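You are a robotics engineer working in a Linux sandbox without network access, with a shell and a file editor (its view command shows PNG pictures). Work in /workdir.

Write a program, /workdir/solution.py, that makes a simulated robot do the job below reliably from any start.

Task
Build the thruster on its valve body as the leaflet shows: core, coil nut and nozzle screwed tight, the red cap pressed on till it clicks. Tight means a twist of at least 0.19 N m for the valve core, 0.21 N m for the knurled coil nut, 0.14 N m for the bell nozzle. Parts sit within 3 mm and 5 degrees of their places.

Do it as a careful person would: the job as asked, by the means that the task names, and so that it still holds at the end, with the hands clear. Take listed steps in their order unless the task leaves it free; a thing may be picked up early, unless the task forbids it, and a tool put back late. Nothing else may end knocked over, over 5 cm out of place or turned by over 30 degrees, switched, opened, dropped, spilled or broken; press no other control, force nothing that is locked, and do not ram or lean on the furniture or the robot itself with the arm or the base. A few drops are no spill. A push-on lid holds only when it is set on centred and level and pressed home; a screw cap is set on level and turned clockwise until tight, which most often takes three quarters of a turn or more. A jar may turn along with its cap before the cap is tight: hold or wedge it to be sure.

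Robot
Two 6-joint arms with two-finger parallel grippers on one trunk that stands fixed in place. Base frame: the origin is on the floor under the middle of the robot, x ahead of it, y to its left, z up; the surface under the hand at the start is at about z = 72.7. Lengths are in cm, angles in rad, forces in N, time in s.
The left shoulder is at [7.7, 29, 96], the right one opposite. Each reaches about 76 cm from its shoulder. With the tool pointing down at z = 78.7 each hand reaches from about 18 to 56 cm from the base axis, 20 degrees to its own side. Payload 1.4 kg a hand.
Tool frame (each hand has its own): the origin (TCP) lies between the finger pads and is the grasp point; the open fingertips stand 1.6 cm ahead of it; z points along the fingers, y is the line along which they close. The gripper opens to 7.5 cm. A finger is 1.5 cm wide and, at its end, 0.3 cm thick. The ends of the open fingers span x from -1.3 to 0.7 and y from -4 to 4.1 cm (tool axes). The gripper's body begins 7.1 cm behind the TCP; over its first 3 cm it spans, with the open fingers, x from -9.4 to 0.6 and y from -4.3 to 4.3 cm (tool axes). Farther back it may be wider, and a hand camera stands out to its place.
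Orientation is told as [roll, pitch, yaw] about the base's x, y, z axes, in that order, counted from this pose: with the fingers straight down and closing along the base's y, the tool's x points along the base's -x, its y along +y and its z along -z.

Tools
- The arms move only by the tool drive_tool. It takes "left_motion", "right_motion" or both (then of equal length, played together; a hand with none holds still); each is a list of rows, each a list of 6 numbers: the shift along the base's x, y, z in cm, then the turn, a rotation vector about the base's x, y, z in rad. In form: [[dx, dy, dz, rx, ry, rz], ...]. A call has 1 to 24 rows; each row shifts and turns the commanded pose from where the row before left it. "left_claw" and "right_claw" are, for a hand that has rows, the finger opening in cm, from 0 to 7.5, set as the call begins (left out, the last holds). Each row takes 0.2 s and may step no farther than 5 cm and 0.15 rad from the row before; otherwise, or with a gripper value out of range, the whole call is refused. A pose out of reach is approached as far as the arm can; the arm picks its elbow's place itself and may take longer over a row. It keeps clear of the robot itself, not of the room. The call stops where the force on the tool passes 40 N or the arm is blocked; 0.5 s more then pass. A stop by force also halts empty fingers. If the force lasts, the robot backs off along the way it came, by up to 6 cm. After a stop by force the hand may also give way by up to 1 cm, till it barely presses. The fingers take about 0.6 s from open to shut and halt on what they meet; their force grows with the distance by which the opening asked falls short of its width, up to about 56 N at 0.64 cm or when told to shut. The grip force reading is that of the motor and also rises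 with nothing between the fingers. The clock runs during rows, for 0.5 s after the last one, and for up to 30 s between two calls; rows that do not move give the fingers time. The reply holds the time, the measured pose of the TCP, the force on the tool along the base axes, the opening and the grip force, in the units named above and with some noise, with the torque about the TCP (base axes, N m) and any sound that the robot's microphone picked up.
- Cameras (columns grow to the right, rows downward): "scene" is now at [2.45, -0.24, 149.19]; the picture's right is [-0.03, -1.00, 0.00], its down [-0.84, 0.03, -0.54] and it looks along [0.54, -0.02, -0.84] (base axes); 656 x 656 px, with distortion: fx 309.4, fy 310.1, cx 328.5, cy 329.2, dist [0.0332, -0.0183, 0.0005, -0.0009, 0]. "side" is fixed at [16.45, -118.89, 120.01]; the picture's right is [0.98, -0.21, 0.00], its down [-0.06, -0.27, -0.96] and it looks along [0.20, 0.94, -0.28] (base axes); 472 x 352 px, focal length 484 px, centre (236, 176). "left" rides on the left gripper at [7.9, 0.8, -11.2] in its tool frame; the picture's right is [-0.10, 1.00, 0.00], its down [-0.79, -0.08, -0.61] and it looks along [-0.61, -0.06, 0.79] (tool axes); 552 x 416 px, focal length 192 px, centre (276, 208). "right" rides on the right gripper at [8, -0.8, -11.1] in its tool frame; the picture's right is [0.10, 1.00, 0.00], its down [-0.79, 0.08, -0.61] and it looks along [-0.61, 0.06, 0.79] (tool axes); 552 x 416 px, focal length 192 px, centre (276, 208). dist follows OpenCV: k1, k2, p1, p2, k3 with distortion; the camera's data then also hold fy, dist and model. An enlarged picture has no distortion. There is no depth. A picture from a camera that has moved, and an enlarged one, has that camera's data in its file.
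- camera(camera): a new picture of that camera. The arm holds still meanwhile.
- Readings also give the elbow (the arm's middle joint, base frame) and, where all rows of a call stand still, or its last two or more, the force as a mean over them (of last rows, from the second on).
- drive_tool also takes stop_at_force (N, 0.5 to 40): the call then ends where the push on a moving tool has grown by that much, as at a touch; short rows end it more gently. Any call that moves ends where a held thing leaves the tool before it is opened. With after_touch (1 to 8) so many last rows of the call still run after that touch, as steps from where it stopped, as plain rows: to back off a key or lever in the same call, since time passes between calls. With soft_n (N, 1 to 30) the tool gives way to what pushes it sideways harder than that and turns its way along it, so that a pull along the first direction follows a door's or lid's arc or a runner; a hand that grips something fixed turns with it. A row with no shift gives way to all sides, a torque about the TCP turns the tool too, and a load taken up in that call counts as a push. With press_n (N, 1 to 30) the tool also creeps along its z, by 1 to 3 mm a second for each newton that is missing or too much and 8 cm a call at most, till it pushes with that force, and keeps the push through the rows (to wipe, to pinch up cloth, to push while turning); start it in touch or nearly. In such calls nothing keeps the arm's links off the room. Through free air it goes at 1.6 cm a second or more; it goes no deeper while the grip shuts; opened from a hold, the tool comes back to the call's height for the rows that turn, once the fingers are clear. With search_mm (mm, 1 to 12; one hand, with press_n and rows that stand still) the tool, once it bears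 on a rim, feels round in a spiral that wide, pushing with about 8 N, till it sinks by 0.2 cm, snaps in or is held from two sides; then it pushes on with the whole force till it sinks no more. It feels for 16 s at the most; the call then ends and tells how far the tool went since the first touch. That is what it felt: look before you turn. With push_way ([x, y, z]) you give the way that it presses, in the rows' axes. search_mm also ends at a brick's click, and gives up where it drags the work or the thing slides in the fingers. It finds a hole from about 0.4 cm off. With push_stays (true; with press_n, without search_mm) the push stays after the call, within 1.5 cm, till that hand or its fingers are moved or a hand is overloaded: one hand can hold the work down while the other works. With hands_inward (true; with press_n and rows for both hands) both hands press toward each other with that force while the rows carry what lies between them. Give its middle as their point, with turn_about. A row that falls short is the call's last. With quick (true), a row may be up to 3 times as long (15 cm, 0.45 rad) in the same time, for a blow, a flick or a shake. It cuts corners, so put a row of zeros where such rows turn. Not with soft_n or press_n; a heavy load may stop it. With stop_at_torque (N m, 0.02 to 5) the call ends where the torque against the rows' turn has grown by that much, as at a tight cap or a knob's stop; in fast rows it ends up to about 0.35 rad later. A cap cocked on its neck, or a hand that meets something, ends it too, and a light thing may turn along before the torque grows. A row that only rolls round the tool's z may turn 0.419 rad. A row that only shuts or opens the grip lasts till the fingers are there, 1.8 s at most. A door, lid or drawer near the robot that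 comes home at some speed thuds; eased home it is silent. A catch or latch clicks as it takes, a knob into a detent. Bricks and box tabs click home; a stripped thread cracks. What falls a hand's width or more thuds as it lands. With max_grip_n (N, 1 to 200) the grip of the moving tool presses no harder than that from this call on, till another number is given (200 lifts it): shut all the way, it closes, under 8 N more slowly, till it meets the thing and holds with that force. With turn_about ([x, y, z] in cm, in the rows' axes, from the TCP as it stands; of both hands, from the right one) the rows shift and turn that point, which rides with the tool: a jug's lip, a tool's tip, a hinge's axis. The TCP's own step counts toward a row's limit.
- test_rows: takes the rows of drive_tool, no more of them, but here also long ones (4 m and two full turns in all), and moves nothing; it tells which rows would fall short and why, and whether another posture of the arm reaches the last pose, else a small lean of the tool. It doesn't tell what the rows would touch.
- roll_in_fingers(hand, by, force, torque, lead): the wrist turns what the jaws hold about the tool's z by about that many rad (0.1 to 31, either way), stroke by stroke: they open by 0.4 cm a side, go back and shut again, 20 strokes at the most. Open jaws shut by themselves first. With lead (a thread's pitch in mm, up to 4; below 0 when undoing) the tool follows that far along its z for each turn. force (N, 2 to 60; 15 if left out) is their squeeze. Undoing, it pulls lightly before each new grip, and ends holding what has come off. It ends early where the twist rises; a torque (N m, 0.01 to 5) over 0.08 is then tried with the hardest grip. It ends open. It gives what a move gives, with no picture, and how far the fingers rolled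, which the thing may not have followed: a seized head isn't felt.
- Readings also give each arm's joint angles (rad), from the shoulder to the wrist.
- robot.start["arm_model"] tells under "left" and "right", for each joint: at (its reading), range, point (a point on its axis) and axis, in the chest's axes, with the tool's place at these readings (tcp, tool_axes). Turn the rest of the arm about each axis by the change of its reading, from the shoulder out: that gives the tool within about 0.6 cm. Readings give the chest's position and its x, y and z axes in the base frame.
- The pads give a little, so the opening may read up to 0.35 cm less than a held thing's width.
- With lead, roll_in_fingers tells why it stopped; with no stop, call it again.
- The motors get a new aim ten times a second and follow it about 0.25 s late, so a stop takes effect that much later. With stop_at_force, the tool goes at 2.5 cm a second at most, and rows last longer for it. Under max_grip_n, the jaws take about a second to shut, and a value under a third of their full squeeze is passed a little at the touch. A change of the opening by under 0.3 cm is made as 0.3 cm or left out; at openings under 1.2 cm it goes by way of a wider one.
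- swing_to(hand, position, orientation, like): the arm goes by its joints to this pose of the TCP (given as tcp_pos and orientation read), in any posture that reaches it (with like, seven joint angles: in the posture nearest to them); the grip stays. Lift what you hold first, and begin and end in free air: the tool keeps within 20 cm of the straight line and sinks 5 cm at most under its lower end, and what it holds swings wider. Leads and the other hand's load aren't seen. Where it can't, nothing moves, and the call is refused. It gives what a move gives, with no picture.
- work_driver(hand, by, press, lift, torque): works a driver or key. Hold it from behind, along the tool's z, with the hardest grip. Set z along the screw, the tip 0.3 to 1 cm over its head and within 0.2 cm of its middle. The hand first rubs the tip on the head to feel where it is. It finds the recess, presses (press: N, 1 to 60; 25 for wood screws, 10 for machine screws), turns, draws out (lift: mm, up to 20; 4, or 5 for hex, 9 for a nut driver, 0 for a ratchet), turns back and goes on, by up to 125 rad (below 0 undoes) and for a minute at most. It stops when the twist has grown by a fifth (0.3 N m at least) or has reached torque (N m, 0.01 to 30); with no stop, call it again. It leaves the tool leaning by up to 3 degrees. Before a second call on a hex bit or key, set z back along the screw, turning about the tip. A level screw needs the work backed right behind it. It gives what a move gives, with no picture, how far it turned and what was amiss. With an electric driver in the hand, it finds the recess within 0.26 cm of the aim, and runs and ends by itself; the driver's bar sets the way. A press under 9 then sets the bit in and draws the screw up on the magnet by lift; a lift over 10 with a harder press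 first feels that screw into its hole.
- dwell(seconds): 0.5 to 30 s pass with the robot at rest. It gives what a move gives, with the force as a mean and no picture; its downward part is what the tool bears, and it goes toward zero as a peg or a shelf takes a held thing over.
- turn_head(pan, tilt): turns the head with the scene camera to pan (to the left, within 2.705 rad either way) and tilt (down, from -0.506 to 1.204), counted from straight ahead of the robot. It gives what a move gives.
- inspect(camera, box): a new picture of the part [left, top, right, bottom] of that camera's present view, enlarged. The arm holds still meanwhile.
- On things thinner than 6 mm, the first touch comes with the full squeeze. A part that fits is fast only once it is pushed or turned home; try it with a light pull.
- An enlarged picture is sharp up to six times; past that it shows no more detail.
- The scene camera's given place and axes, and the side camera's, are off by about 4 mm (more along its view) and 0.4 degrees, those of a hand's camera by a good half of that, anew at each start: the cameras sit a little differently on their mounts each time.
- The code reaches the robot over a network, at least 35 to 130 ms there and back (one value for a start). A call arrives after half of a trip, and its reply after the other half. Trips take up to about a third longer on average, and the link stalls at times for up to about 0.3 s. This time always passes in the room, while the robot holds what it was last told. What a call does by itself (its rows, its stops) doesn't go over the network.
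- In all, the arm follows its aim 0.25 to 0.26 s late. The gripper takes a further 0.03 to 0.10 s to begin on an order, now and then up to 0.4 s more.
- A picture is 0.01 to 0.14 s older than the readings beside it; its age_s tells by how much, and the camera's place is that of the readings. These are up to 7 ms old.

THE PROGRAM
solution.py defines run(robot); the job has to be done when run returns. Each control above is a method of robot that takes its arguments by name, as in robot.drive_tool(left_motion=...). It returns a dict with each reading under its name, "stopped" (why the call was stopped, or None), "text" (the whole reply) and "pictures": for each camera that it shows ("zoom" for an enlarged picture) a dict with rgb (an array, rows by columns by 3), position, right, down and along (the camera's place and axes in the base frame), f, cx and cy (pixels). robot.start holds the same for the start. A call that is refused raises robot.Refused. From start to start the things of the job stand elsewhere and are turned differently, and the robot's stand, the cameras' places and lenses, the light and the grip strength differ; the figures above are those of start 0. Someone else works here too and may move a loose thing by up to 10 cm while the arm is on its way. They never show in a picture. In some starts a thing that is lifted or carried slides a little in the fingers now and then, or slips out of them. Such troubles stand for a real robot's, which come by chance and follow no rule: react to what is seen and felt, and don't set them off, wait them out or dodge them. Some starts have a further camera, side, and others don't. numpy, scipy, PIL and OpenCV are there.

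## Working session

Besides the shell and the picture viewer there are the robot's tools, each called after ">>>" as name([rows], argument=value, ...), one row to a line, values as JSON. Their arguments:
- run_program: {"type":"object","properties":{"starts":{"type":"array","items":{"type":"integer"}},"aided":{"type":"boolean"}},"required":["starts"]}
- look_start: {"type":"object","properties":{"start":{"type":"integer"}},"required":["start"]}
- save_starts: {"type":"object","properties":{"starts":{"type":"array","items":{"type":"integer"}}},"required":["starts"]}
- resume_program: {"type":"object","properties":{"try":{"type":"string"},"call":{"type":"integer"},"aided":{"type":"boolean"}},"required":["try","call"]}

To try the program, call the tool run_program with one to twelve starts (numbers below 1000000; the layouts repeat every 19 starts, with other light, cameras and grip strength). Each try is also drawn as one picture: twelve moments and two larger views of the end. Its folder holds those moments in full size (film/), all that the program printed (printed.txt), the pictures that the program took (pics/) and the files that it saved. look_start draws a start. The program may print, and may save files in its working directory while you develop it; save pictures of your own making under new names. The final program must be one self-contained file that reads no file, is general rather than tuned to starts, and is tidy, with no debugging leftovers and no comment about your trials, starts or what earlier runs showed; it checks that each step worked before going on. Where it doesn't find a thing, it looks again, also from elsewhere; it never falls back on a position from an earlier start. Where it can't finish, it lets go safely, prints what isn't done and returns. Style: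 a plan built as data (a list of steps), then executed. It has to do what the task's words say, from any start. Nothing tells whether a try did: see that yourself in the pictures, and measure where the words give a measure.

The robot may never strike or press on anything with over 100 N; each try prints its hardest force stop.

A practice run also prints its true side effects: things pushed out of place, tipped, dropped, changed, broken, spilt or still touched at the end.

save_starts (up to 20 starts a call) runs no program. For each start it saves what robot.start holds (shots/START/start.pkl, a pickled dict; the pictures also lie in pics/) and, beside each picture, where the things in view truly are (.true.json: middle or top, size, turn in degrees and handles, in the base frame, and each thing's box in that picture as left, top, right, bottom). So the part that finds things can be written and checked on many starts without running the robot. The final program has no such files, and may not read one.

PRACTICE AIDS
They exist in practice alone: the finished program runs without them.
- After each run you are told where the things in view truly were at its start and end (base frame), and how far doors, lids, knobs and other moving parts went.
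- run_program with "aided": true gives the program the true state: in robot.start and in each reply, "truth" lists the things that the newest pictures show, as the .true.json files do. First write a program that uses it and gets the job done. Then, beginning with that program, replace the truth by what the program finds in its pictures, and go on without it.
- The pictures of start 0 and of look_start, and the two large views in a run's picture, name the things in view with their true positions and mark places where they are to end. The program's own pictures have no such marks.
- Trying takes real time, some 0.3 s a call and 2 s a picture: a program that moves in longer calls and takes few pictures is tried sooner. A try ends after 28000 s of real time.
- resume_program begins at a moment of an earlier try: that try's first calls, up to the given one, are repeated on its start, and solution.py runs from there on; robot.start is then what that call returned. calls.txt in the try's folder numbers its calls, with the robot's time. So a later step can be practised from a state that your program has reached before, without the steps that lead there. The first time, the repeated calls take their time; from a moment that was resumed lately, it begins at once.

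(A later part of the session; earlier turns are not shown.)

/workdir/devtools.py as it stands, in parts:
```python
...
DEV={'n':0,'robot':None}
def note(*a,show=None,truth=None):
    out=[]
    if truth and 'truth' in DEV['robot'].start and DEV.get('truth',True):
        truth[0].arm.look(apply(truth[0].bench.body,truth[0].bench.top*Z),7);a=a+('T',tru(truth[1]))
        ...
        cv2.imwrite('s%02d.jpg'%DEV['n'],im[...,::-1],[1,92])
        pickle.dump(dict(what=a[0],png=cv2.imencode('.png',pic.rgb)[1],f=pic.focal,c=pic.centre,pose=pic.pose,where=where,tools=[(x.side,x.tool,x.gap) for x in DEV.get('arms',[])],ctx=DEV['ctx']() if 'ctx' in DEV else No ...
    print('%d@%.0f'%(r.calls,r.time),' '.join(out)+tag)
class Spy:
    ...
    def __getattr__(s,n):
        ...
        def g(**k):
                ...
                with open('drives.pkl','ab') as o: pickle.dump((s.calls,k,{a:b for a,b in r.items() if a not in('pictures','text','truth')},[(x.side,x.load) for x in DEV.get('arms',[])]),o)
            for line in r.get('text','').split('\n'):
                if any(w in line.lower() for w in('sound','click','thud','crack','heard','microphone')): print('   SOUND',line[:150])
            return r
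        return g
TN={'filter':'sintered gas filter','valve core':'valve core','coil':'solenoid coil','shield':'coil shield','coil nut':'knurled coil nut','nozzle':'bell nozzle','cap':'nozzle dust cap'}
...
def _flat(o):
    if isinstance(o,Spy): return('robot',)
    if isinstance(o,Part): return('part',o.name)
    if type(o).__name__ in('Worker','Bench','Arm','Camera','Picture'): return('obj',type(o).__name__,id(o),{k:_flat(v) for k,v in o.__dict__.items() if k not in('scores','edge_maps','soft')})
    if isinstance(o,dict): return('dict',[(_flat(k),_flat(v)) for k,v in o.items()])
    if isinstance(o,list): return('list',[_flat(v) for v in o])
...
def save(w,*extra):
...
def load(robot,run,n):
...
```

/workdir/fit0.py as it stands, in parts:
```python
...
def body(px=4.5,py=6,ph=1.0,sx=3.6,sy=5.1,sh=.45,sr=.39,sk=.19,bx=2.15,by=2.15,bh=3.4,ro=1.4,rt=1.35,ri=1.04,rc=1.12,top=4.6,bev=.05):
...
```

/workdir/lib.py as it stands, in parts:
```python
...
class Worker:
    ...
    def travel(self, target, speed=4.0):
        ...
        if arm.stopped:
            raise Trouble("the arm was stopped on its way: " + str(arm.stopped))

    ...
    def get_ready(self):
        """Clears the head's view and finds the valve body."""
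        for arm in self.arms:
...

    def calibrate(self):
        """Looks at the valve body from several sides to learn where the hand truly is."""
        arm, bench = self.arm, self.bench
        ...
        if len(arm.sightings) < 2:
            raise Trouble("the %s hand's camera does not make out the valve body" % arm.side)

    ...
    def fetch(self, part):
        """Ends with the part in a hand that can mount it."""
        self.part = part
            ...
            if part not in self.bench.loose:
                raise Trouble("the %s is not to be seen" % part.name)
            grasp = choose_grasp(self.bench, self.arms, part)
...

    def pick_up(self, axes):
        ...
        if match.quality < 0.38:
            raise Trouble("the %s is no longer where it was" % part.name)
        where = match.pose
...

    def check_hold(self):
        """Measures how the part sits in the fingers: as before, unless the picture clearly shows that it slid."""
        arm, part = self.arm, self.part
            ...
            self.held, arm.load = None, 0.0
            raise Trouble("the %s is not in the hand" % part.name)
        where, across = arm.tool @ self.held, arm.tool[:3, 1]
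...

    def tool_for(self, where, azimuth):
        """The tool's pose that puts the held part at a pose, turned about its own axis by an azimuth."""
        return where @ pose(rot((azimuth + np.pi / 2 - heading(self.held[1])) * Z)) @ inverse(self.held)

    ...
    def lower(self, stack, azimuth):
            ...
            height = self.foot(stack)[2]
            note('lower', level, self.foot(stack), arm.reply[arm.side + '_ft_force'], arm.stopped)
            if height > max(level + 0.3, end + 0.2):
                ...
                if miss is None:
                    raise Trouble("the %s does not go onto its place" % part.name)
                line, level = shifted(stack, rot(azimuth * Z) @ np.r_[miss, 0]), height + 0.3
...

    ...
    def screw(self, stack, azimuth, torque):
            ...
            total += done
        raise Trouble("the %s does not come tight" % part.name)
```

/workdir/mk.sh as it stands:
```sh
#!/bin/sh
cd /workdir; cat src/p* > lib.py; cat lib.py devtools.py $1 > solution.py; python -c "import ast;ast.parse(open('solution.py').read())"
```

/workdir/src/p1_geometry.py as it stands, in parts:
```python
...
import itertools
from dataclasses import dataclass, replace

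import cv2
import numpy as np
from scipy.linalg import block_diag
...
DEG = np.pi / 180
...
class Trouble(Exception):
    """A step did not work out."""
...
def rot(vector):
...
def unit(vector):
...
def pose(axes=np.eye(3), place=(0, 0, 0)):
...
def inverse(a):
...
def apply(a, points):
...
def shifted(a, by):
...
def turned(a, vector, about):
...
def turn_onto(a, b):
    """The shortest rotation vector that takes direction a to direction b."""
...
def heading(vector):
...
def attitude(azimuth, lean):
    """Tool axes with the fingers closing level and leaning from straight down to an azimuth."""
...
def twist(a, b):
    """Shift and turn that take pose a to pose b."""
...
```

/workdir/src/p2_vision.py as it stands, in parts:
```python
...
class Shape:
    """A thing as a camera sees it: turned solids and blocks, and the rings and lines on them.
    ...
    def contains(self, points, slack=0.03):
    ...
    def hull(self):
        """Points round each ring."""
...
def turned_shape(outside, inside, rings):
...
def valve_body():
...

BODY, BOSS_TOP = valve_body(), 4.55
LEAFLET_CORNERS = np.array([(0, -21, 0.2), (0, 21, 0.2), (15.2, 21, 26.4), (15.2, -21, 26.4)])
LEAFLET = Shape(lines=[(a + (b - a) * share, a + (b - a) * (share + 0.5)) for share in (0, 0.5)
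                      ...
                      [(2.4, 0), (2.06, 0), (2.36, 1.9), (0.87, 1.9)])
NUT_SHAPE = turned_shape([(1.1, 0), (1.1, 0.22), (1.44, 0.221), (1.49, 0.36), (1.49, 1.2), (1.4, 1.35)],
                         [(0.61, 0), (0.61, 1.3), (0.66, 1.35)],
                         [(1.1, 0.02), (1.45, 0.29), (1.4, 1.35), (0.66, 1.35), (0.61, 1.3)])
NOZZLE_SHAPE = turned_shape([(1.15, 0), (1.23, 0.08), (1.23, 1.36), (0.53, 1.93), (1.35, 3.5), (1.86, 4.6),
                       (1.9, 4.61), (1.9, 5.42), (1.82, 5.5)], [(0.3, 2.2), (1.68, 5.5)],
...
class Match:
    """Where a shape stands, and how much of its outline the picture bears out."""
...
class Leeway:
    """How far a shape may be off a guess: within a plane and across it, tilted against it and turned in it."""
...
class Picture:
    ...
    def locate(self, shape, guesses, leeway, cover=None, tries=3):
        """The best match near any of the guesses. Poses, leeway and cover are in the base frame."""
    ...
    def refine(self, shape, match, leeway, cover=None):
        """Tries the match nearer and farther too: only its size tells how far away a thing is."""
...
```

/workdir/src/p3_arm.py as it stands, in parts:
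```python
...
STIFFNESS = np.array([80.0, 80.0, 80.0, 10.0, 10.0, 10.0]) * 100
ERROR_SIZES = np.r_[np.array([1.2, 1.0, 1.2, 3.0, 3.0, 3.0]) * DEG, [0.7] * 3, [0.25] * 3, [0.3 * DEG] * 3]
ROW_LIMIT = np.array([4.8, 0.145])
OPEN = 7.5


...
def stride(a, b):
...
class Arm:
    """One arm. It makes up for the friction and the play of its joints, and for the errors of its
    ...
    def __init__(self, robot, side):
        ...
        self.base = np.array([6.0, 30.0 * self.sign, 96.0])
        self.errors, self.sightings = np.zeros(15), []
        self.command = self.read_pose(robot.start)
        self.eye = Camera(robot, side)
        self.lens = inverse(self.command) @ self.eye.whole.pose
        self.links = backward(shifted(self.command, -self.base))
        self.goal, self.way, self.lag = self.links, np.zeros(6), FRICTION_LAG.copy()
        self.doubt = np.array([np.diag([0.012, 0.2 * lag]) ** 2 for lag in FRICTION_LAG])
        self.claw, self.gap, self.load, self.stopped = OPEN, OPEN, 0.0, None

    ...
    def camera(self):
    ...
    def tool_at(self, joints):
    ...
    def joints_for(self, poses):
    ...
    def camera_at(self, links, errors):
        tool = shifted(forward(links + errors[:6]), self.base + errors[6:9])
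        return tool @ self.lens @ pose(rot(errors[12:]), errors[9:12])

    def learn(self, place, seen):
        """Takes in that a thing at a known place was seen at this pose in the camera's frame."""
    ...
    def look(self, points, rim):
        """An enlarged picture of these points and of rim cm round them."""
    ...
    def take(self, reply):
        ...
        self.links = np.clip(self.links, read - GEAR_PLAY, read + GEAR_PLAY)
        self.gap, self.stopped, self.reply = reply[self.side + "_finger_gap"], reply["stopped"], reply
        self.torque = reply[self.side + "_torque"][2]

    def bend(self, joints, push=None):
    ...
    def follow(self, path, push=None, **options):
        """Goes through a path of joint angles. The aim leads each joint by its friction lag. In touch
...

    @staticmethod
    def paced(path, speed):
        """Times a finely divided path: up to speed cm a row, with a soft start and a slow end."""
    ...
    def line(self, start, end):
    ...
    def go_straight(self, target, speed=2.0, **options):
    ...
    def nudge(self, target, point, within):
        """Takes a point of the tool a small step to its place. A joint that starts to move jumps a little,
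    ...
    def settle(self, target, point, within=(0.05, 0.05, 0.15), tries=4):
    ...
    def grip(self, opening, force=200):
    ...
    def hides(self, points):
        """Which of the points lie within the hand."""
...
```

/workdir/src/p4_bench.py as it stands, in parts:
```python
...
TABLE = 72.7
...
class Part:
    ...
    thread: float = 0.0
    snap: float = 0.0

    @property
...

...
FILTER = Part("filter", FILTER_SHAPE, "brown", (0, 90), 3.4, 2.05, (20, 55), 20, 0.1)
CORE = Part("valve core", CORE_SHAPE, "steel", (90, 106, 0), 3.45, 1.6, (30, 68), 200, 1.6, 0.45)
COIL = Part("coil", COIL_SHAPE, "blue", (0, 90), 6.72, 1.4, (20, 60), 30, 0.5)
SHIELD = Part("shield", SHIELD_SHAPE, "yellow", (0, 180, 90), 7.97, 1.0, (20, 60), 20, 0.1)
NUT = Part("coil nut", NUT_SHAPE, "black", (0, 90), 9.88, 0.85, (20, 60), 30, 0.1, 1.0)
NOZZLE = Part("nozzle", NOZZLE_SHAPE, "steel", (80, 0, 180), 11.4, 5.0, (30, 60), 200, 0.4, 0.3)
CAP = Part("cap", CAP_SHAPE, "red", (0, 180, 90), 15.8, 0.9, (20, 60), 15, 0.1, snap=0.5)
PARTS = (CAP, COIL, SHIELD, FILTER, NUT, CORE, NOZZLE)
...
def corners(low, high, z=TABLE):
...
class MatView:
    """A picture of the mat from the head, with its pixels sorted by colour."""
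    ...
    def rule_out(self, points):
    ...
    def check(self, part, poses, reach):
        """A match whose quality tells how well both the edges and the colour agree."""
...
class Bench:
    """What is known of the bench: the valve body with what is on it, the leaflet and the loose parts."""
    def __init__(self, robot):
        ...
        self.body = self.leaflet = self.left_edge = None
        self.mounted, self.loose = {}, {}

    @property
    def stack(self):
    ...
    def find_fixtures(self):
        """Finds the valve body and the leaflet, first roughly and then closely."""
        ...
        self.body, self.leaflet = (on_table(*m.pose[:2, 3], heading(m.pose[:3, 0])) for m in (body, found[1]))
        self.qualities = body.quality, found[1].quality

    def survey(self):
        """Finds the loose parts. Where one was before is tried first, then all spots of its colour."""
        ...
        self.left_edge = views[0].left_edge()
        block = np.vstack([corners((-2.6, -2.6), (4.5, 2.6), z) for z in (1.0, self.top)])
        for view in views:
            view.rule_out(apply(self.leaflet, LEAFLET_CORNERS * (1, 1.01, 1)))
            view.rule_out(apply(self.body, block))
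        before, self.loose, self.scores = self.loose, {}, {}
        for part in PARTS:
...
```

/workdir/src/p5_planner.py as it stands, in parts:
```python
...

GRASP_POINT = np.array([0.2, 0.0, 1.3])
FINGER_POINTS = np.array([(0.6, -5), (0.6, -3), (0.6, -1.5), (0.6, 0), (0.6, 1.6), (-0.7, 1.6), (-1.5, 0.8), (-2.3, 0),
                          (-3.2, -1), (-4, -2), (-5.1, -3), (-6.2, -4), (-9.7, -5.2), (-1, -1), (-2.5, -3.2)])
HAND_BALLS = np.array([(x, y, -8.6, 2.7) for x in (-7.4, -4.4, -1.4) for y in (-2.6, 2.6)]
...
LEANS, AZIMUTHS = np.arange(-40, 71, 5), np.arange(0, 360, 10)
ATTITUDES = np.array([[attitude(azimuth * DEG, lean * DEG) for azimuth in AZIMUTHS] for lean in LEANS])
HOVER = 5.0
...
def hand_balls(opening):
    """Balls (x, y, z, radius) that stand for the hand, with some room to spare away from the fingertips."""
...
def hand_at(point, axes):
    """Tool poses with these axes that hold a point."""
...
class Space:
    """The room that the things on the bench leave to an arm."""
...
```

View /workdir/v/a.png

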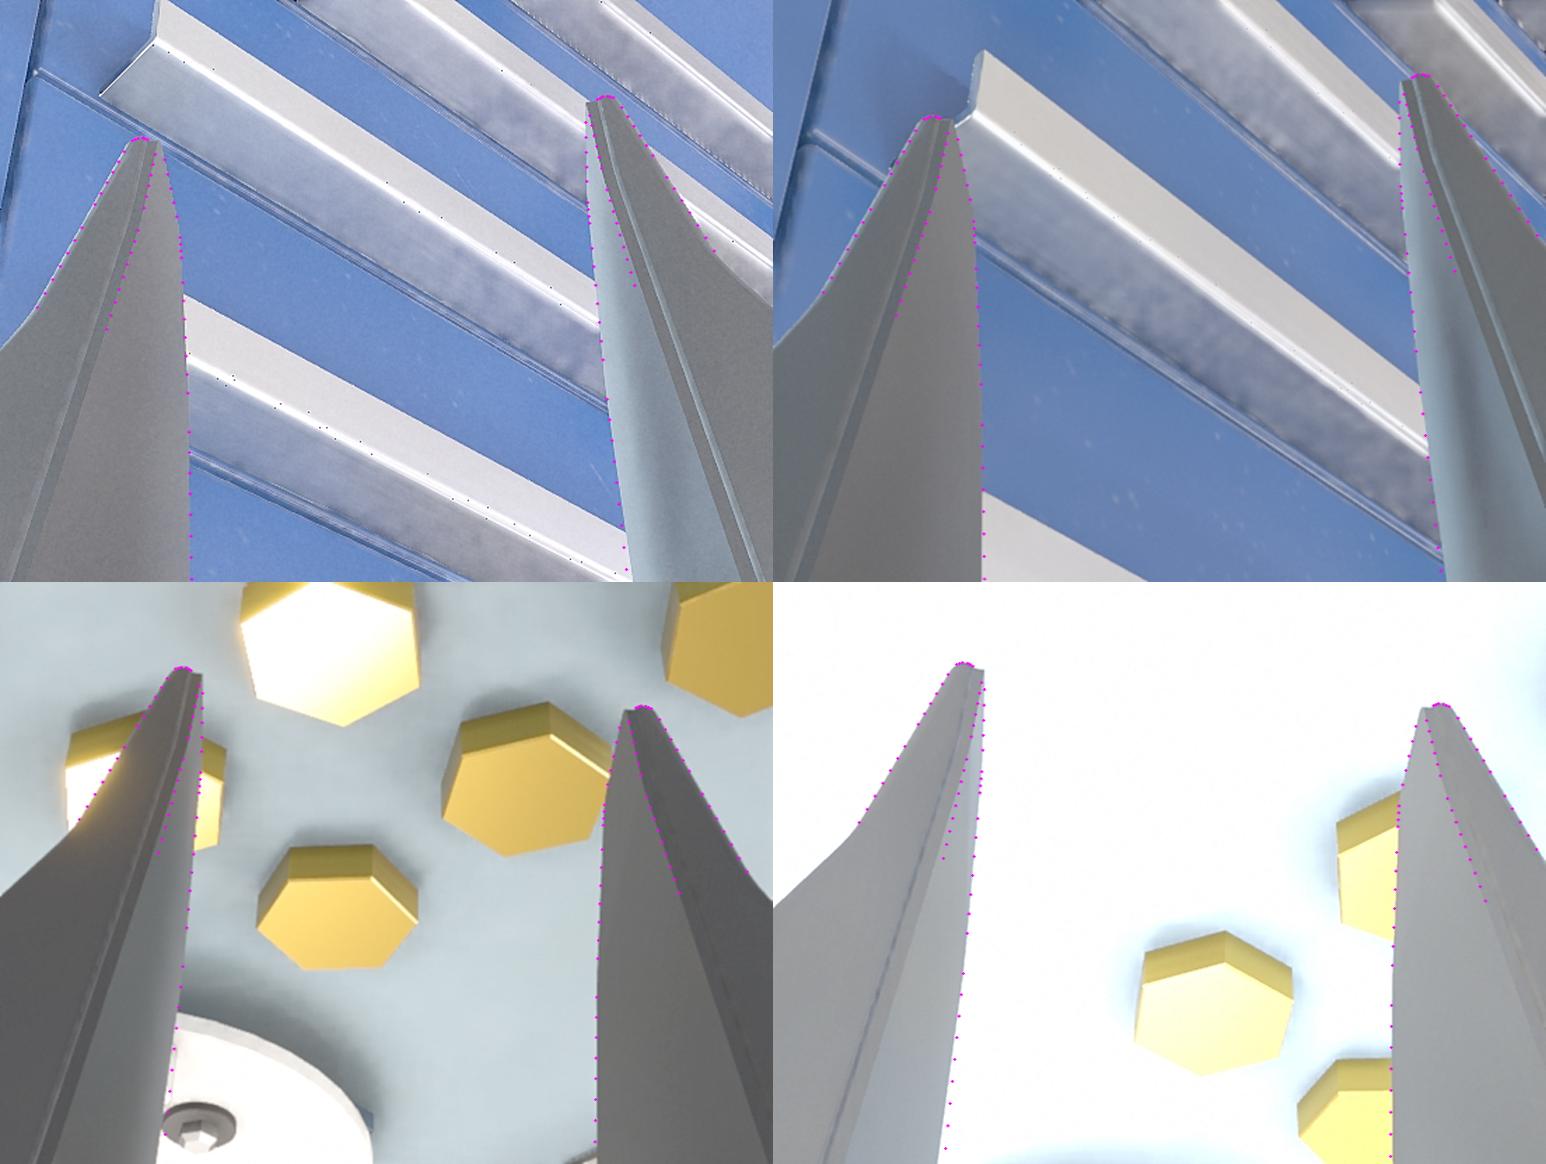

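```bash
cd /workdir && cp -r src src_ctx3 && python - <<'EOF'
s=open('src/p2_vision.py').read()
old=s[s.index("NUT_SHAPE = "):s.index("NOZZLE_SHAPE = ")]
s=s.replace(old,'''NUT_SHAPE = turned_shape([(1.1, 0), (1.1, 0.2), (1.47, 0.201), (1.53, 0.34), (1.53, 1.21), (1.435, 1.36)],
                         [(0.625, 0), (0.625, 1.31), (0.675, 1.36)],
                         [(1.1, 0.02), (1.485, 0.27), (1.435, 1.36), (0.675, 1.36), (0.625, 1.31)])
''')
s=s.replace('''BODY, BOSS_TOP = valve_body(), 4.55
''','''def finger_outline(gap):
    pad = [(0.45, 0, 1.57), (-0.53, 0, 1.57), (-0.78, 0, 1.34), (-1.75, 0, 0.25), (-2.84, 0, -1.46)]
    back = [(0.55, 0.08, 1.5), (0.55, 0.18, 1.58), (0.55, 0.28, 1.51), (0.55, 0.49, 0.29), (0.55, 0.76, -1.22)]
    chains = [(np.array(chain) + gap / 2 * Y) * (1, side, 1) for chain in (pad, back) for side in (-1, 1)]
    return Shape(lines=[line for chain in chains for line in zip(chain, chain[1:])])


BODY, BOSS_TOP = valve_body(), 4.55
''')
open('src/p2_vision.py','w').write(s)

s=open('src/p3_arm.py').read()
s=s.replace("[0.7] * 3, [0.25] * 3, [0.3 * DEG] * 3]","[0.7] * 3, [0.3 * DEG] * 3]")
s=s.replace("np.zeros(15), []","np.zeros(12), []")
s=s.replace("OPEN = 7.5\n","GRASP_POINT = np.array([0.2, 0.0, 1.3])\nOPEN = 7.5\n")
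s=s.replace("""        return tool @ self.lens @ pose(rot(errors[12:]), errors[9:12])
""","""        return tool @ turned(self.lens, errors[9:], GRASP_POINT)

    def see_fingers(self):
        \"\"\"Finds out where the camera truly sits on the hand, from where it sees the open fingers.\"\"\"
        tool, outline = self.tool, finger_outline(self.gap)
        picture = self.look(apply(tool, outline.lines), 1.0)
        sight = unit(apply(tool, GRASP_POINT) - picture.pose[:3, 3])
        match = picture.locate(outline, [shifted(tool, depth * sight) for depth in np.linspace(-1.2, 1.2, 9)],
                               Leeway(sight, 0.6, 0.5, 0.1 * DEG, 0.3 * DEG), tries=5)
        note('fingers', self.side, match.quality, tool[:3, :3].T @ twist(tool, match.pose)[:3], show=(picture, outline, match.pose))
        if match.quality > self.lens_quality:
            self.lens = turned(inverse(match.pose) @ picture.pose, -self.errors[9:], GRASP_POINT)
            self.lens_quality = match.quality
""")
s=s.replace("""        self.lens = inverse(self.command) @ self.eye.whole.pose
""","""        self.lens, self.lens_quality = inverse(self.command) @ self.eye.whole.pose, 0.45
""")
s=s.replace("self.claw, self.gap, self.load, self.stopped = OPEN, OPEN, 0.0, None","self.claw, self.gap, self.load, self.torque = OPEN, OPEN, 0.0, 0.0\n        self.stopped = self.heard = None")
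s=s.replace("""        self.gap, self.stopped, self.reply = reply[self.side + "_finger_gap"], reply["stopped"], reply
        self.torque = reply[self.side + "_torque"][2]
""","""        self.gap, self.torque = reply[self.side + "_finger_gap"], reply[self.side + "_torque"][2]
        self.stopped, self.heard = reply["stopped"], str(reply.get("heard"))
        self.reply = reply  # dev
""")
open('src/p3_arm.py','w').write(s)

s=open('src/p5_planner.py').read()
s=s.replace("GRASP_POINT = np.array([0.2, 0.0, 1.3])\n","")
open('src/p5_planner.py','w').write(s)

s=open('src/p4_bench.py').read()
s=s.replace("    snap: float = 0.0\n","")
s=s.replace('(0, 90), 9.88, 0.85, (20, 60), 30, 0.1, 1.0)','(0, 90), 9.88, 0.95, (20, 60), 40, 0.1, 1.0)')
s=s.replace('(80, 0, 180), 11.4, 5.0,','(80, 0, 180), 11.45, 5.0,')
s=s.replace('(0, 180, 90), 15.8, 0.9, (20, 60), 15, 0.1, snap=0.5)','(0, 180, 90), 15.9, 1.0, (20, 60), 35, 0.1)')
old=s[s.index("        before, self.loose, self.scores = self.loose"):s.index("    @staticmethod\n    def guesses")]
s=s.replace(old,'''        before, self.loose = self.loose, {}
        self.search(views, before)

    def search(self, views, before):
        """Looks for the parts that are not accounted for."""
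        block = np.vstack([corners((-2.6, -2.6), (4.5, 2.6), z) for z in (1.0, self.top)])
        taken = [apply(self.leaflet, LEAFLET_CORNERS * (1, 1.01, 1)), apply(self.body, block)]
        taken += [apply(where, part.shape.hull()) for part, where in self.loose.items()]
        for view, points in itertools.product(views, taken):
            view.rule_out(points)
        for part in PARTS:
            if part in self.mounted or part in self.loose:
                continue
            best = Match(None, 0.0)
            for view, poses, reach in self.guesses(part, views, before.get(part)):
                best = max(best, view.check(part, poses, reach), key=lambda m: m.quality)
                if best.quality > (0.55 if part.colour == "steel" else 0.7):
                    break
            self.scores[part] = best  # dev
            if best.quality > 0.4:
                self.loose[part] = best.pose
                for view in views:
                    view.rule_out(apply(best.pose, part.shape.hull()))

''')
s=s.replace('''        block = np.vstack([corners((-2.6, -2.6), (4.5, 2.6), z) for z in (1.0, self.top)])
        for view in views:
            view.rule_out(apply(self.leaflet, LEAFLET_CORNERS * (1, 1.01, 1)))
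            view.rule_out(apply(self.body, block))
        before''','''        before''')
s=s.replace("        self.mounted, self.loose = {}, {}\n","        self.mounted, self.loose = {}, {}\n        self.scores = {}  # dev\n")
s=s.replace("        self.qualities = body.quality, found[1].quality\n","        note('fixtures', body.quality, found[1].quality, self.body[:2, 3])\n")
open('src/p4_bench.py','w').write(s)
EOF
cat > src/p6_work.py <<'EOF'


# ------------------------------------------------------------------ the work

BODY_VIEWS = ((0.0, 0.15, 24), (-0.6, 0.55, 21), (0.6, 0.6, 21), (0.0, 0.75, 19), (-0.3, 0.3, 23), (0.3, 0.3, 23))
TABLE_VIEWS = (((36, 26), -0.4, ((40, -15), (72, 25))), ((28, 28), 0.6, ((20, 25), (65, 62))))
NO_PUSH = np.zeros(6)
AIMS_OFF = (0.0, 0.0, 0.25, -0.25)
WRIGGLES = (0.2, 0.35, 0.5)
PRESSES = (6, 9, 12, 14, 16, 18, 20, 22, 24)
RUN_UP, PROOF_TURN = 3 * DEG, 12 * DEG
ARM_DRAG = 0.14


def pushing_down(force):
    return np.r_[-force * Z, 0, 0, 0]


def clockwise(start, tool):
    """How far the tool has turned clockwise from a start pose."""
    return (heading(start[:3, 1]) - heading(tool[:3, 1]) + 1) % (2 * np.pi) - 1


class Worker:
    """Moves the parts with the two arms, one at a time.

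    held is the part's pose in the tool's frame while it is carried, and source the pose that it was taken from.
    stack is the valve body's pose as the working hand last saw it, and height is where the part is on it.
    """

    def __init__(self, robot):
        self.bench = Bench(robot)
        self.arms = [Arm(robot, side) for side in ("left", "right")]
        self.arm = self.arms[0]
        self.part = self.held = self.source = self.stack = self.height = None

    # -------------------------------------------------------------- getting about

    def travel(self, target, speed=4.0):
        arm = self.arm
        balls = hand_balls(max(arm.gap, arm.claw))
        if self.held is not None:
            balls = np.vstack([balls, self.part.balls(self.held)])
        arm.follow(arm.paced(Space(self.bench, arm).route(target, balls), speed))
        if arm.stopped:
            raise Trouble("the arm was stopped on its way: " + str(arm.stopped))

    @staticmethod
    def parking(arm):
        return pose(attitude(0.9 * arm.sign, 0.2), (22, 50 * arm.sign, 100))

    def park(self):
        if np.linalg.norm(self.arm.tool[:3, 3] - self.parking(self.arm)[:3, 3]) > 4:
            self.travel(self.parking(self.arm), 4.6)

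    def get_ready(self):
        """Clears the head's view and finds the valve body."""
        for arm in self.arms:
            arm.follow(arm.paced(np.linspace(arm.joints, arm.joints_for(self.parking(arm)), 20), 4.6))
            arm.see_fingers()
        self.bench.find_fixtures()

    def body_views(self):
        """Yields tool poses from which the hand's camera has the valve body in view."""
        arm, bench = self.arm, self.bench
        middle = apply(bench.body, 2 * Z)
        for aside, lean, distance in BODY_VIEWS:
            axes = attitude(heading(middle - arm.base) + aside * arm.sign, lean)
            view = pose(axes, middle - axes @ (arm.lens[:3, 3] + distance * unit(arm.lens[:3, 2] + (0.12, 0, 0.1))))
            view = shifted(view, max(TABLE + bench.top + 5 - view[2, 3], 0) * Z)
            if np.isfinite(Space(bench, arm).cost(view[None], OPEN, (0,))[0]):
                yield view

    def calibrate(self):
        """Looks at the valve body from several sides to learn where the hand truly is."""
        arm, bench = self.arm, self.bench
        middle = apply(bench.body, 2 * Z)
        for view in self.body_views():
            if len(arm.sightings) >= 3:
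                return
            self.travel(view)
            arm.see_fingers()
            doubt = 1.0 if not arm.sightings else 0.3
            guesses = [turned(bench.body, arm.camera[:3, :3] @ np.array(turn) * 4 * doubt * DEG, middle)
                       for turn in itertools.product((-1, 0, 1), (-1, 0, 1), (-2, -1, 0, 1, 2))]
            picture = arm.look(middle, 8 + 3 * doubt)
            leeway = Leeway(arm.camera[:3, 2], 1 + 2.5 * doubt, 1.5 * doubt, 4 * doubt * DEG, 4 * doubt * DEG)
            match = picture.locate(bench.stack, guesses, leeway, arm.hides, tries=6)
            match = picture.locate(bench.stack, [match.pose], replace(leeway, sideways=0.3), arm.hides)
            note('calib', arm.side, match.quality, twist(bench.body, match.pose) / (1, 1, 1, DEG, DEG, DEG), show=(picture, bench.stack, match.pose))
            if match.quality > 0.6:
                arm.learn(bench.body, inverse(arm.camera) @ match.pose)
        if len(arm.sightings) < 2:
            raise Trouble("the %s hand's camera does not make out the valve body" % arm.side)

    # -------------------------------------------------------------- fetching

    def find(self):
        """Looks for the part with the head and, failing that, with each hand."""
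        bench = self.bench
        self.park()
        bench.survey()
        note('survey', [bench.scores[p].quality for p in PARTS if p not in bench.mounted])
        for arm, (place, azimuth, area) in itertools.product(self.arms, TABLE_VIEWS):
            if self.part in bench.loose:
                return
            self.arm, mirror = arm, np.array([1, arm.sign, 1])
            self.calibrate()
            self.travel(pose(attitude(azimuth * arm.sign, 0.0), np.r_[place, 98] * mirror))
            bench.search([MatView(arm.look(corners(*area) * mirror, 0))], {})
            self.park()
        if self.part not in bench.loose:
            raise Trouble("the %s is not to be seen" % self.part.name)

    def fetch(self):
        """Ends with the part in a hand that can mount it."""
        for _ in range(4):
            self.find()
            grasp = choose_grasp(self.bench, self.arms, self.part)
            note('grasp', self.part.name, grasp.arm.side, grasp.cost, 'via' if grasp.lay is not None else '')
            self.arm = grasp.arm
            self.calibrate()
            self.pick_up(grasp.axes)
            if grasp.lay is None:
                return
            self.lay_down(grasp.lay)
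        raise Trouble("there is no good hold on the " + self.part.name)

    def pick_up(self, axes):
        arm, part = self.arm, self.part
        surveyed = self.bench.loose[part]
        arm.claw = part.opening
        self.travel(shifted(hand_at(part.middle(surveyed), axes), HOVER * Z))
        picture = arm.look(apply(surveyed, part.shape.hull()), 2.5)
        turns = range(-10, 11, 5) if abs(surveyed[2, 2]) < 0.9 else [0]
        match = picture.locate(part.shape, [turned(surveyed, turn * DEG * Z, part.middle(surveyed)) for turn in turns],
                               Leeway(Z, 1.5, 0.3, 1.5 * DEG, 5 * DEG), arm.hides)
        match = picture.refine(part.shape, match, Leeway(Z, 0, 0, 1 * DEG, 1 * DEG), arm.hides)
        note('hover', match.quality, match.pose[:3, 3] - surveyed[:3, 3], show=(picture, part.shape, match.pose))
        if match.quality < 0.38:
            raise Trouble("the %s is no longer where it was" % part.name)
        if len(turns) > 1:
            axes = rot((heading(match.pose[:3, 2]) - heading(surveyed[:3, 2])) * Z) @ axes
        self.source = self.bench.loose.pop(part)
        self.take(match.pose, axes, 3.5)

    def take(self, where, axes, lift):
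        """Comes down on the part, grips it and lifts it."""
        arm, part = self.arm, self.part
        target = hand_at(part.middle(where), axes)
        above = shifted(target, 0.6 * HOVER * Z)
        arm.follow(arm.paced(np.vstack([arm.line(arm.tool, above), arm.line(above, shifted(target, Z))]), 1.5))
        arm.go_straight(target, 1.0)
        arm.settle(target, GRASP_POINT, (0.1, 0.1, 0.1), 2)
        note('at part', twist(arm.tool, target)[:3], mute=True)
        arm.grip(0.0, part.squeeze)
        self.held = inverse(arm.tool) @ where
        self.held[1, 3] -= part.middle(self.held)[1]
        self.check_gap()
        arm.load = part.weight
        arm.go_straight(shifted(arm.tool, lift * Z))
        self.check_hold()

    def check_gap(self):
        if self.arm.gap < self.part.width - 0.7:
            self.held, self.arm.load = None, 0.0
            raise Trouble("the %s is not in the hand" % self.part.name)

    def check_hold(self):
        """Measures how the part sits in the fingers: as before, unless the picture clearly shows that it slid."""
        arm, part = self.arm, self.part
        self.check_gap()
        where, across = arm.tool @ self.held, arm.tool[:3, 1]
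        picture = arm.look(apply(where, part.shape.hull()), 0.9)
        same = picture.locate(part.shape, [where], Leeway(across, 0.08, 0.1, 1.0 * DEG, 0.7 * DEG), arm.hides)
        tipped = [turned(where, turn * DEG * across, part.middle(where)) for turn in range(-24, 25, 4)]
        slid = picture.locate(part.shape, tipped, Leeway(across, 1.0, 0.1, 1.0 * DEG, 4 * DEG), arm.hides)
        match = slid if slid.quality > same.quality + 0.05 else same
        match = picture.refine(part.shape, match, Leeway(Z, 0, 0, 0.7 * DEG, 0.7 * DEG), arm.hides)
        note('hold', arm.gap, [same.quality, slid.quality, match.quality], part.middle(inverse(arm.tool) @ match.pose), np.linalg.norm(turn_onto(self.held[:3, 2], (inverse(arm.tool) @ match.pose)[:3, 2])) / DEG, show=(picture, part.shape, match.pose))
        if match.quality < 0.3:
            raise Trouble("the %s sits badly in the hand" % part.name)
        self.held = inverse(arm.tool) @ match.pose

    def tool_for(self, where, azimuth):
        """The tool's pose that puts the held part at a pose, turned about its own axis by an azimuth."""
        return where @ pose(rot((azimuth + np.pi / 2 - heading(self.held[1])) * Z)) @ inverse(self.held)

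    def lay_down(self, where):
        arm, part = self.arm, self.part
        azimuths = AZIMUTHS if abs(where[2, 2]) > 0.9 else (0, 180)
        poses = np.array([self.tool_for(where, azimuth * DEG) for azimuth in azimuths])
        costs = np.minimum(Space(self.bench, arm).cost(poses, part.opening), 1e3)
        target = poses[np.argmin(costs + 0.1 * np.array([stride(arm.tool, there)[1] for there in poses]))]
        self.travel(shifted(target, 3.5 * Z))
        arm.go_straight(shifted(target, Z), 1.5)
        arm.go_straight(shifted(target, -0.1 * Z), 1.0, push=NO_PUSH)
        self.let_go(HOVER)
        self.bench.loose[part] = where

    def let_go(self, lift):
        arm = self.arm
        arm.grip(self.part.opening)
        self.held = None
        arm.go_straight(shifted(arm.tool, lift * Z))

    # -------------------------------------------------------------- setting a part on the stack

    def workable(self, poses, lifts=(0,)):
        return Space(self.bench, self.arm).cost(np.array(poses), self.part.width + 1.6, lifts, at_stack=True)

    def see_stack(self, where):
        """Finds the stack in a new picture, in which the part is at about this pose and hides some of it."""
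        arm, bench, back = self.arm, self.bench, inverse(where)
        top = bench.top if self.held is not None else max(bench.top, self.part.seat + self.part.height)
        picture = arm.look(apply(self.stack, [2.5 * Z, (top - 2) * Z]), 4.5)
        sight = unit(apply(self.stack, bench.top / 2 * Z) - arm.camera[:3, 3])
        match = picture.locate(bench.stack, [self.stack], Leeway(sight, 0.7, 0.25, 0.4 * DEG, 0.4 * DEG),
                               lambda points: arm.hides(points) | self.part.shape.contains(apply(back, points)))
        note('stack', match.quality, twist(self.stack, match.pose) / (1, 1, 1, DEG, DEG, DEG), show=(picture, bench.stack, match.pose), mute=self.held is None)
        if match.quality > 0.4:
            self.stack = match.pose
        return picture

    def see_mounted(self):
        """Finds the part on the stack, clear of the fingers, and tells whether it is there."""
        part, bench = self.part, self.bench
        picture, stack = self.see_stack(self.stack @ pose(place=self.height * Z)), bench.stack
        back = inverse(self.stack)
        guesses = [self.stack @ pose(place=height * Z) for height in np.arange(part.seat, bench.top + 0.2, 0.2)]
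        match = picture.locate(part.shape, guesses, Leeway(self.stack[:3, 2], 0.08, 0.15, 1.5 * DEG, 1.0),
                               lambda points: self.arm.hides(points) | stack.contains(apply(back, points)))
        note('mounted', match.quality, (back @ match.pose)[:3, 3] - part.seat * Z, show=(picture, part.shape, match.pose), mute=self.arm.tool[2, 3] < TABLE + part.seat + part.hold + 3)
        if match.quality > 0.4:
            self.height = (back @ match.pose)[2, 3]
        return match.quality > 0.4

    def foot(self):
        """Where the held part's foot is, counted from the valve body."""
        return apply(inverse(self.stack) @ self.arm.tool, self.held[:3, 3])

    def foot_to(self, point):
        """The tool's pose that shifts the held part's foot to a point, counted from the valve body."""
        tool = self.arm.tool_at(self.arm.goal)
        return shifted(tool, apply(self.stack, point) - apply(tool, self.held[:3, 3]))

    def look_down_stack(self):
        self.check_hold()
        self.see_stack(self.arm.tool @ self.held)

    def set_on(self):
        """Brings the held part over the stack and lets it down as far as it goes by itself."""
        arm, part, bench = self.arm, self.part, self.bench
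        entry, self.stack = bench.top + 0.4, bench.body
        costs = self.workable([self.tool_for(shifted(bench.body, part.seat * Z), azimuth * DEG) for azimuth in AZIMUTHS],
                              (0, entry + 2 - part.seat))
        if part.thread:
            costs = np.mean([np.roll(np.minimum(costs, 40), steps) for steps in range(9)], axis=0) + costs
        if np.isinf(costs.min()):
            raise Trouble("the %s cannot be mounted as it is held" % part.name)
        azimuth = AZIMUTHS[costs.argmin()] * DEG
        note('offer', azimuth / DEG, costs.min())
        self.travel(self.tool_for(shifted(bench.body, (entry + 2) * Z), azimuth))
        self.height = entry
        for off in AIMS_OFF:
            self.look_down_stack()
            aside = off * np.array([np.cos(azimuth), np.sin(azimuth), 0])
            aside = aside + DEV.get('miss', lambda a: 0)(azimuth)  # dev
            for height in entry + np.array([1.4, 0.9, 0.45, 0.0]):
                target = self.tool_for(self.stack @ pose(place=aside + height * Z), azimuth)
                arm.nudge(target, self.held[:3, 3], (0.05, 0.05, 0.12))
            arm.settle(target, self.held[:3, 3], (0.06, 0.06, 0.2), 2)
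            note('settled', rot(-azimuth * Z) @ self.foot())
            if self.lower(aside):
                note('seated', rot(-azimuth * Z) @ self.foot() - (part.seat + part.thread) * Z, truth=(self, part))
                return
            arm.go_straight(shifted(arm.tool, (entry + 2 - self.foot()[2]) * Z))
        raise Trouble("the %s does not go onto its place" % part.name)

    def lower(self, aside):
        """Lets the part down by short steps, wriggling it where it catches. Tells whether it got to the end."""
        arm, end = self.arm, self.part.seat + self.part.thread
        level, wriggles = self.foot()[2], iter(WRIGGLES)
        while True:
            level = max(level - 0.6, end - 0.25)
            path = arm.line(arm.tool_at(arm.goal), self.foot_to(aside + level * Z))
            arm.follow(arm.paced(path, 0.5), pushing_down(0.5))
            self.check_gap()
            note('lower', level, self.foot(), arm.reply[arm.side + '_ft_force'], mute=True)
            if level < end and self.foot()[2] < end + 0.3:
                self.look_down_stack()
                if self.foot()[2] < end + 0.3:
                    self.height = end
                    return True
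            if self.foot()[2] > level + 0.3:
                radius, level = next(wriggles, None), self.foot()[2]
                if radius is None:
                    return False
                self.wriggle(aside + (level - 0.3) * Z, radius)
                note('wriggle', radius, level, self.foot(), truth=(self, self.part))
                if self.foot()[2] < level - 0.25:
                    aside, wriggles = self.foot() * (1, 1, 0), iter(WRIGGLES)
                level = min(level, self.foot()[2])

    def wriggle(self, centre, radius):
        """Rubs the part round a point with a light push, so that it finds its way in."""
        angles = np.linspace(0, 4 * np.pi, 21)[1:]
        radii = radius * np.minimum(np.minimum(angles, angles[-1] - angles) / 2, 1)
        poses = [self.foot_to(centre + r * np.array([np.cos(a), np.sin(a), 0])) for r, a in zip(radii, angles)]
        self.arm.follow(self.arm.joints_for(poses), pushing_down(2.0))

    # -------------------------------------------------------------- fastening

    def best_stroke(self):
        """The lean, and the azimuths from and to which the hand can best turn the part clockwise."""
        point = apply(self.stack, (self.part.seat + self.part.hold) * Z)
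        costs = np.minimum(self.workable(hand_at(point, ATTITUDES)), 1e3)
        costs += np.where((LEANS >= 30) & (LEANS <= 50), ((LEANS - 40) / 20) ** 2, 1e3)[:, None]
        best = (np.inf,)
        for steps in range(4, 15):
            worst = np.max([np.roll(costs, step, 1) for step in range(steps + 1)], axis=0)
            row, column = np.unravel_index(worst.argmin(), worst.shape)
            best = min(best, (worst.min() + 80 / steps, LEANS[row], AZIMUTHS[column], AZIMUTHS[column] - 10 * steps))
        note('strokes', *best)
        return np.array(best[1:]) * DEG

    def grasp_on_stack(self, axes):
        return hand_at(apply(self.stack, (self.height + self.part.hold) * Z), axes)

    def turn(self, start, angle, force, **options):
        """Turns the hand clockwise about the stack's axis, on to an angle past a start pose. Tells where it got."""
        arm = self.arm
        angles = np.linspace(clockwise(start, arm.tool_at(arm.goal)), angle, 30)
        path = arm.joints_for([turned(start, -share * Z, self.stack[:3, 3]) for share in angles])
        arm.follow(arm.paced(path, 4.2), pushing_down(force), **options)
        return clockwise(start, arm.tool)

    def regrip(self, lean, azimuth, squeeze):
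        """Opens the fingers, swings them back round the mounted part and takes hold of it again."""
        arm, part = self.arm, self.part
        arm.grip(part.width + 1.6)
        self.held, here, start = None, arm.tool, self.grasp_on_stack(attitude(azimuth, lean))
        behind = clockwise(start, here)
        leaning, spot, point = np.arccos(-here[2, 2]), apply(here, GRASP_POINT), apply(start, GRASP_POINT)
        back = [hand_at(spot + min(3 * share, 1) * (point - spot),
                        attitude(azimuth - behind + share * (behind + RUN_UP), leaning + share * (lean - leaning)))
                for share in np.linspace(0, 1, 30)]
        arm.follow(np.vstack([arm.paced(arm.joints_for(back), 4.2), arm.paced(arm.line(back[-1], start), 2.0)]))
        self.see_mounted()
        if self.height > part.seat + part.thread + 0.35:
            raise Trouble("the %s is not down on its place" % part.name)
        start = self.grasp_on_stack(start[:3, :3])
        if abs(arm.tool[2, 3] - start[2, 3]) > 0.15 or stride(arm.tool, start)[0] > 0.3:
            arm.settle(start, GRASP_POINT, (0.15, 0.15, 0.08), 2)
        note('back', twist(arm.tool, start)[:3], mute=True)
        arm.grip(0.0, squeeze)
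        if abs(arm.gap - part.width + 0.15) > 0.45:
            raise Trouble("the fingers did not close on the " + part.name)
        return start

    def stroke(self, start, sweep, torque):
        """Turns the part on by a sweep. Where it resists, it is turned a little more to tell whether it is tight."""
        arm, done = self.arm, 0.0
        while done < sweep - PROOF_TURN:
            done = self.turn(start, sweep, 1.0, stop_at_torque=torque + 0.15)
            note('stroke', self.height - self.part.seat, arm.gap, done / DEG, arm.torque, 'STOP' if arm.stopped else '', truth=(self, self.part), mute=True)
            if not arm.stopped and arm.torque < torque + ARM_DRAG / 2:
                return False
            done = self.turn(start, done + PROOF_TURN, 1.0)
            note('proof', self.height - self.part.seat, done / DEG, arm.torque, truth=(self, self.part), mute=arm.torque < 0.2)
            if arm.torque > torque + ARM_DRAG:
                return True
        return False

    def screw(self, torque):
        """Turns the part onto its thread, and on in strokes until it has borne the torque from two grips."""
        arm, part = self.arm, self.part
        if self.held is not None:
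            start = arm.tool_at(arm.goal)
            costs = self.workable([turned(start, -angle * DEG * Z, self.stack[:3, 3]) for angle in range(0, 121, 5)])
            self.turn(start, max(np.argmax(np.r_[costs, np.inf] > 12) - 1, 3) * 5 * DEG, 3.0)
        lean, first, last = self.best_stroke()
        sweep, proofs = first - last - 2 * RUN_UP, 0
        squeeze = 330 * (torque + 0.3) / part.width
        for _ in range(int(8 * np.pi * (part.thread + 0.3) / 0.6 / sweep) + 6):
            start = self.regrip(lean, first - RUN_UP, squeeze)
            proofs = proofs + 1 if self.stroke(start, sweep, torque) else 0
            if proofs == 2:
                return
        raise Trouble("the %s does not come tight" % part.name)

    def press(self):
        """Pushes the part down harder and harder until it clicks."""
        arm, part = self.arm, self.part
        if self.held is None:
            lean, first, last = self.best_stroke()
            self.regrip(lean, (first + last) / 2, part.squeeze)
        self.held, start = None, arm.tool
        for force in PRESSES:
            arm.follow([arm.goal] * 3, pushing_down(force))
            note('press', force, twist(start, arm.tool)[:3], arm.reply[arm.side + '_ft_force'], arm.heard)
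            clicked = "snap" in arm.heard or "click" in arm.heard
            if clicked or arm.stopped or arm.tool[2, 3] < start[2, 3] - 1.2:
                break
        arm.follow([arm.joints] * 3, NO_PUSH)
        if not clicked:
            raise Trouble("the %s has not clicked" % part.name)

    # -------------------------------------------------------------- whole steps

    def leave_stack(self):
        """Opens the fingers and lifts them over the top of the stack."""
        top = max(self.bench.top, self.height + self.part.height)
        self.let_go(max(TABLE + top + 2.5 - apply(self.arm.tool, GRASP_POINT)[2], 0.5))

    def go_on_from_stack(self):
        """After trouble at the stack: finds the part there and takes it again if it is not down on its place."""
        part = self.part
        lean, first, last = self.best_stroke()
        axes = attitude((first + last) / 2, lean)
        self.arm.claw = part.opening
        self.travel(hand_at(apply(self.stack, (self.bench.top + part.height + 2) * Z), axes))
        if not self.see_mounted():
            self.height = None
        elif self.height > part.seat + max(part.thread + 0.3, 0.22):
            self.take(self.stack @ pose(place=self.height * Z), axes, self.bench.top + 2.4 - self.height)
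            self.set_on()
        else:
            self.arm.go_straight(self.grasp_on_stack(axes), 1.5)

    def attempt(self, step):
        if self.height is not None:
            self.go_on_from_stack()
        if self.height is None:
            self.fetch()
            self.set_on()
        if step.fasten:
            step.fasten(self)
        self.leave_stack()
        if not self.see_mounted() or abs(self.height - self.part.seat) > 0.22:
            raise Trouble("the %s is not seen on its place" % self.part.name)

    def free_hand(self):
        """Leaves the hand empty and in free air. A part that it still carries goes back to the table."""
        arm = self.arm
        if self.held is not None and arm.gap > 0.8:
            if self.height is not None:
                arm.go_straight(shifted(arm.tool, max(self.bench.top + 2 - self.foot()[2], 0.5) * Z))
            self.height = None
            self.lay_down(self.source)
        elif self.height is not None:
            self.leave_stack()
        else:
            self.let_go(max(TABLE + 7 - arm.tool[2, 3], 0.5))

    def carry_out(self, step):
        """Tries a step until it is seen to be done."""
        self.part, self.height = step.part, None
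        for _ in range(ATTEMPTS):
            try:
                self.attempt(step)
            except Trouble as trouble:
                print("Trouble:", trouble)
                self.free_hand()
            else:
                self.bench.mounted[step.part] = step.part.seat
                return
        raise Trouble("no attempt has worked")
EOF
cat > src/p7_plan.py <<'EOF'


# ------------------------------------------------------------------ the plan

@dataclass(frozen=True)
class Step:
    words: str
    part: Part
    fasten: Callable = None


ATTEMPTS = 7
PLAN = [
    Step("set the filter into the valve body", FILTER),
    Step("screw the valve core tight", CORE, partial(Worker.screw, torque=0.19)),
    Step("slide the coil onto the core", COIL),
    Step("set the shield over the coil", SHIELD),
    Step("screw the coil nut tight", NUT, partial(Worker.screw, torque=0.21)),
    Step("screw the bell nozzle tight", NOZZLE, partial(Worker.screw, torque=0.14)),
    Step("press the red cap on till it clicks", CAP, Worker.press),
]


def run(robot):
    worker, steps = Worker(robot), list(PLAN)
    try:
        worker.get_ready()
        while steps:
            worker.carry_out(steps[0])
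            print("Done:", steps.pop(0).words)
        worker.park()
    except (Trouble, robot.Refused) as trouble:
        print("Stopped:", trouble)
    for step in steps:
        print("Not done:", step.words)
EOF
python - <<'EOF'
s=open('src/p1_geometry.py').read()
s=s.replace("from dataclasses import dataclass, replace\n","from dataclasses import dataclass, replace\nfrom functools import partial\nfrom typing import Callable\n")
open('src/p1_geometry.py','w').write(s)
s=open('devtools.py').read()
s=s.replace("def note(*a,show=None,truth=None):","LOG=[]\ndef log(t):\n    with open('log.txt','a') as o: o.write(t+'\\n')\n_print=print\ndef print(*a):\n    t=' '.join(map(str,a));log(t)\n    if not DEV.get('quiet') or t.startswith(('Trouble','Stopped','Not done','SUM')): _print(t[:160])\ndef note(*a,show=None,truth=None,mute=False):")
s=s.replace("    print('%d@%.0f'%(r.calls,r.time),' '.join(out)+tag)","    (log if mute else print)('%s%d@%.0f '%('  ' if mute else '',r.calls,r.time)+' '.join(out)+tag)")
s=s.replace("DEV.get('truth',True):","DEV.get('truth',True) and not mute:")
s=s.replace("ctx=DEV['ctx']() if 'ctx' in DEV else None),open('s%02d.pkl'%DEV['n'],'wb'))","ctx=DEV['ctx']() if 'ctx' in DEV else None),open('s%02d.pkl'%DEV['n'],'wb'))")
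s=s.replace("if k not in('scores','edge_maps','soft')})","if k not in('edge_maps','soft')})")
s=s.replace("    if isinstance(o,Part): return('part',o.name)\n","    if isinstance(o,Part): return('part',o.name)\n    if isinstance(o,Match): return('val',None)\n")
s=s.replace("""            for line in r.get('text','').split('\\n'):
                if any(w in line.lower() for w in('sound','click','thud','crack','heard','microphone')): print('   SOUND',line[:150])
""","""            if r.get('heard'): print('   SOUND',s.calls,r['heard'])
            if r.get('stopped') and 'stop_at_torque' not in k: print('   STOP',s.calls,r['stopped'])
""")
open('devtools.py','w').write(s)
EOF
cat > e14.py <<'EOF'
RESUME=None
DEV['quiet']=True
def run(robot):
    robot=Spy(robot)
    if RESUME: w,=load(robot,*RESUME)
    else: w=Worker(robot);DEV['arms']=w.arms
    DEV['ctx']=lambda:dict(part=w.part and w.part.name,mounted={p.name:h for p,h in w.bench.mounted.items()},body=w.bench.body,truth=dict(robot.truth),stack=w.stack,held=w.held,height=w.height)
    def saving(f):
        def g(self,*a,**k): save(self);return f(self,*a,**k)
        return g
    Worker.set_on=saving(Worker.set_on)
    steps=[s for s in PLAN if s.part not in w.bench.mounted]
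    try:
        if not RESUME: w.get_ready()
        while steps:
            save(w);w.carry_out(steps[0]);note('DONE',steps[0].part.name,truth=(w,steps.pop(0).part))
        w.park()
    except (Trouble,robot.Refused) as t: print('Stopped:',t)
    for s in steps: print('Not done:',s.words)
EOF
./mk.sh e14.py
```

```text
(no output)
```

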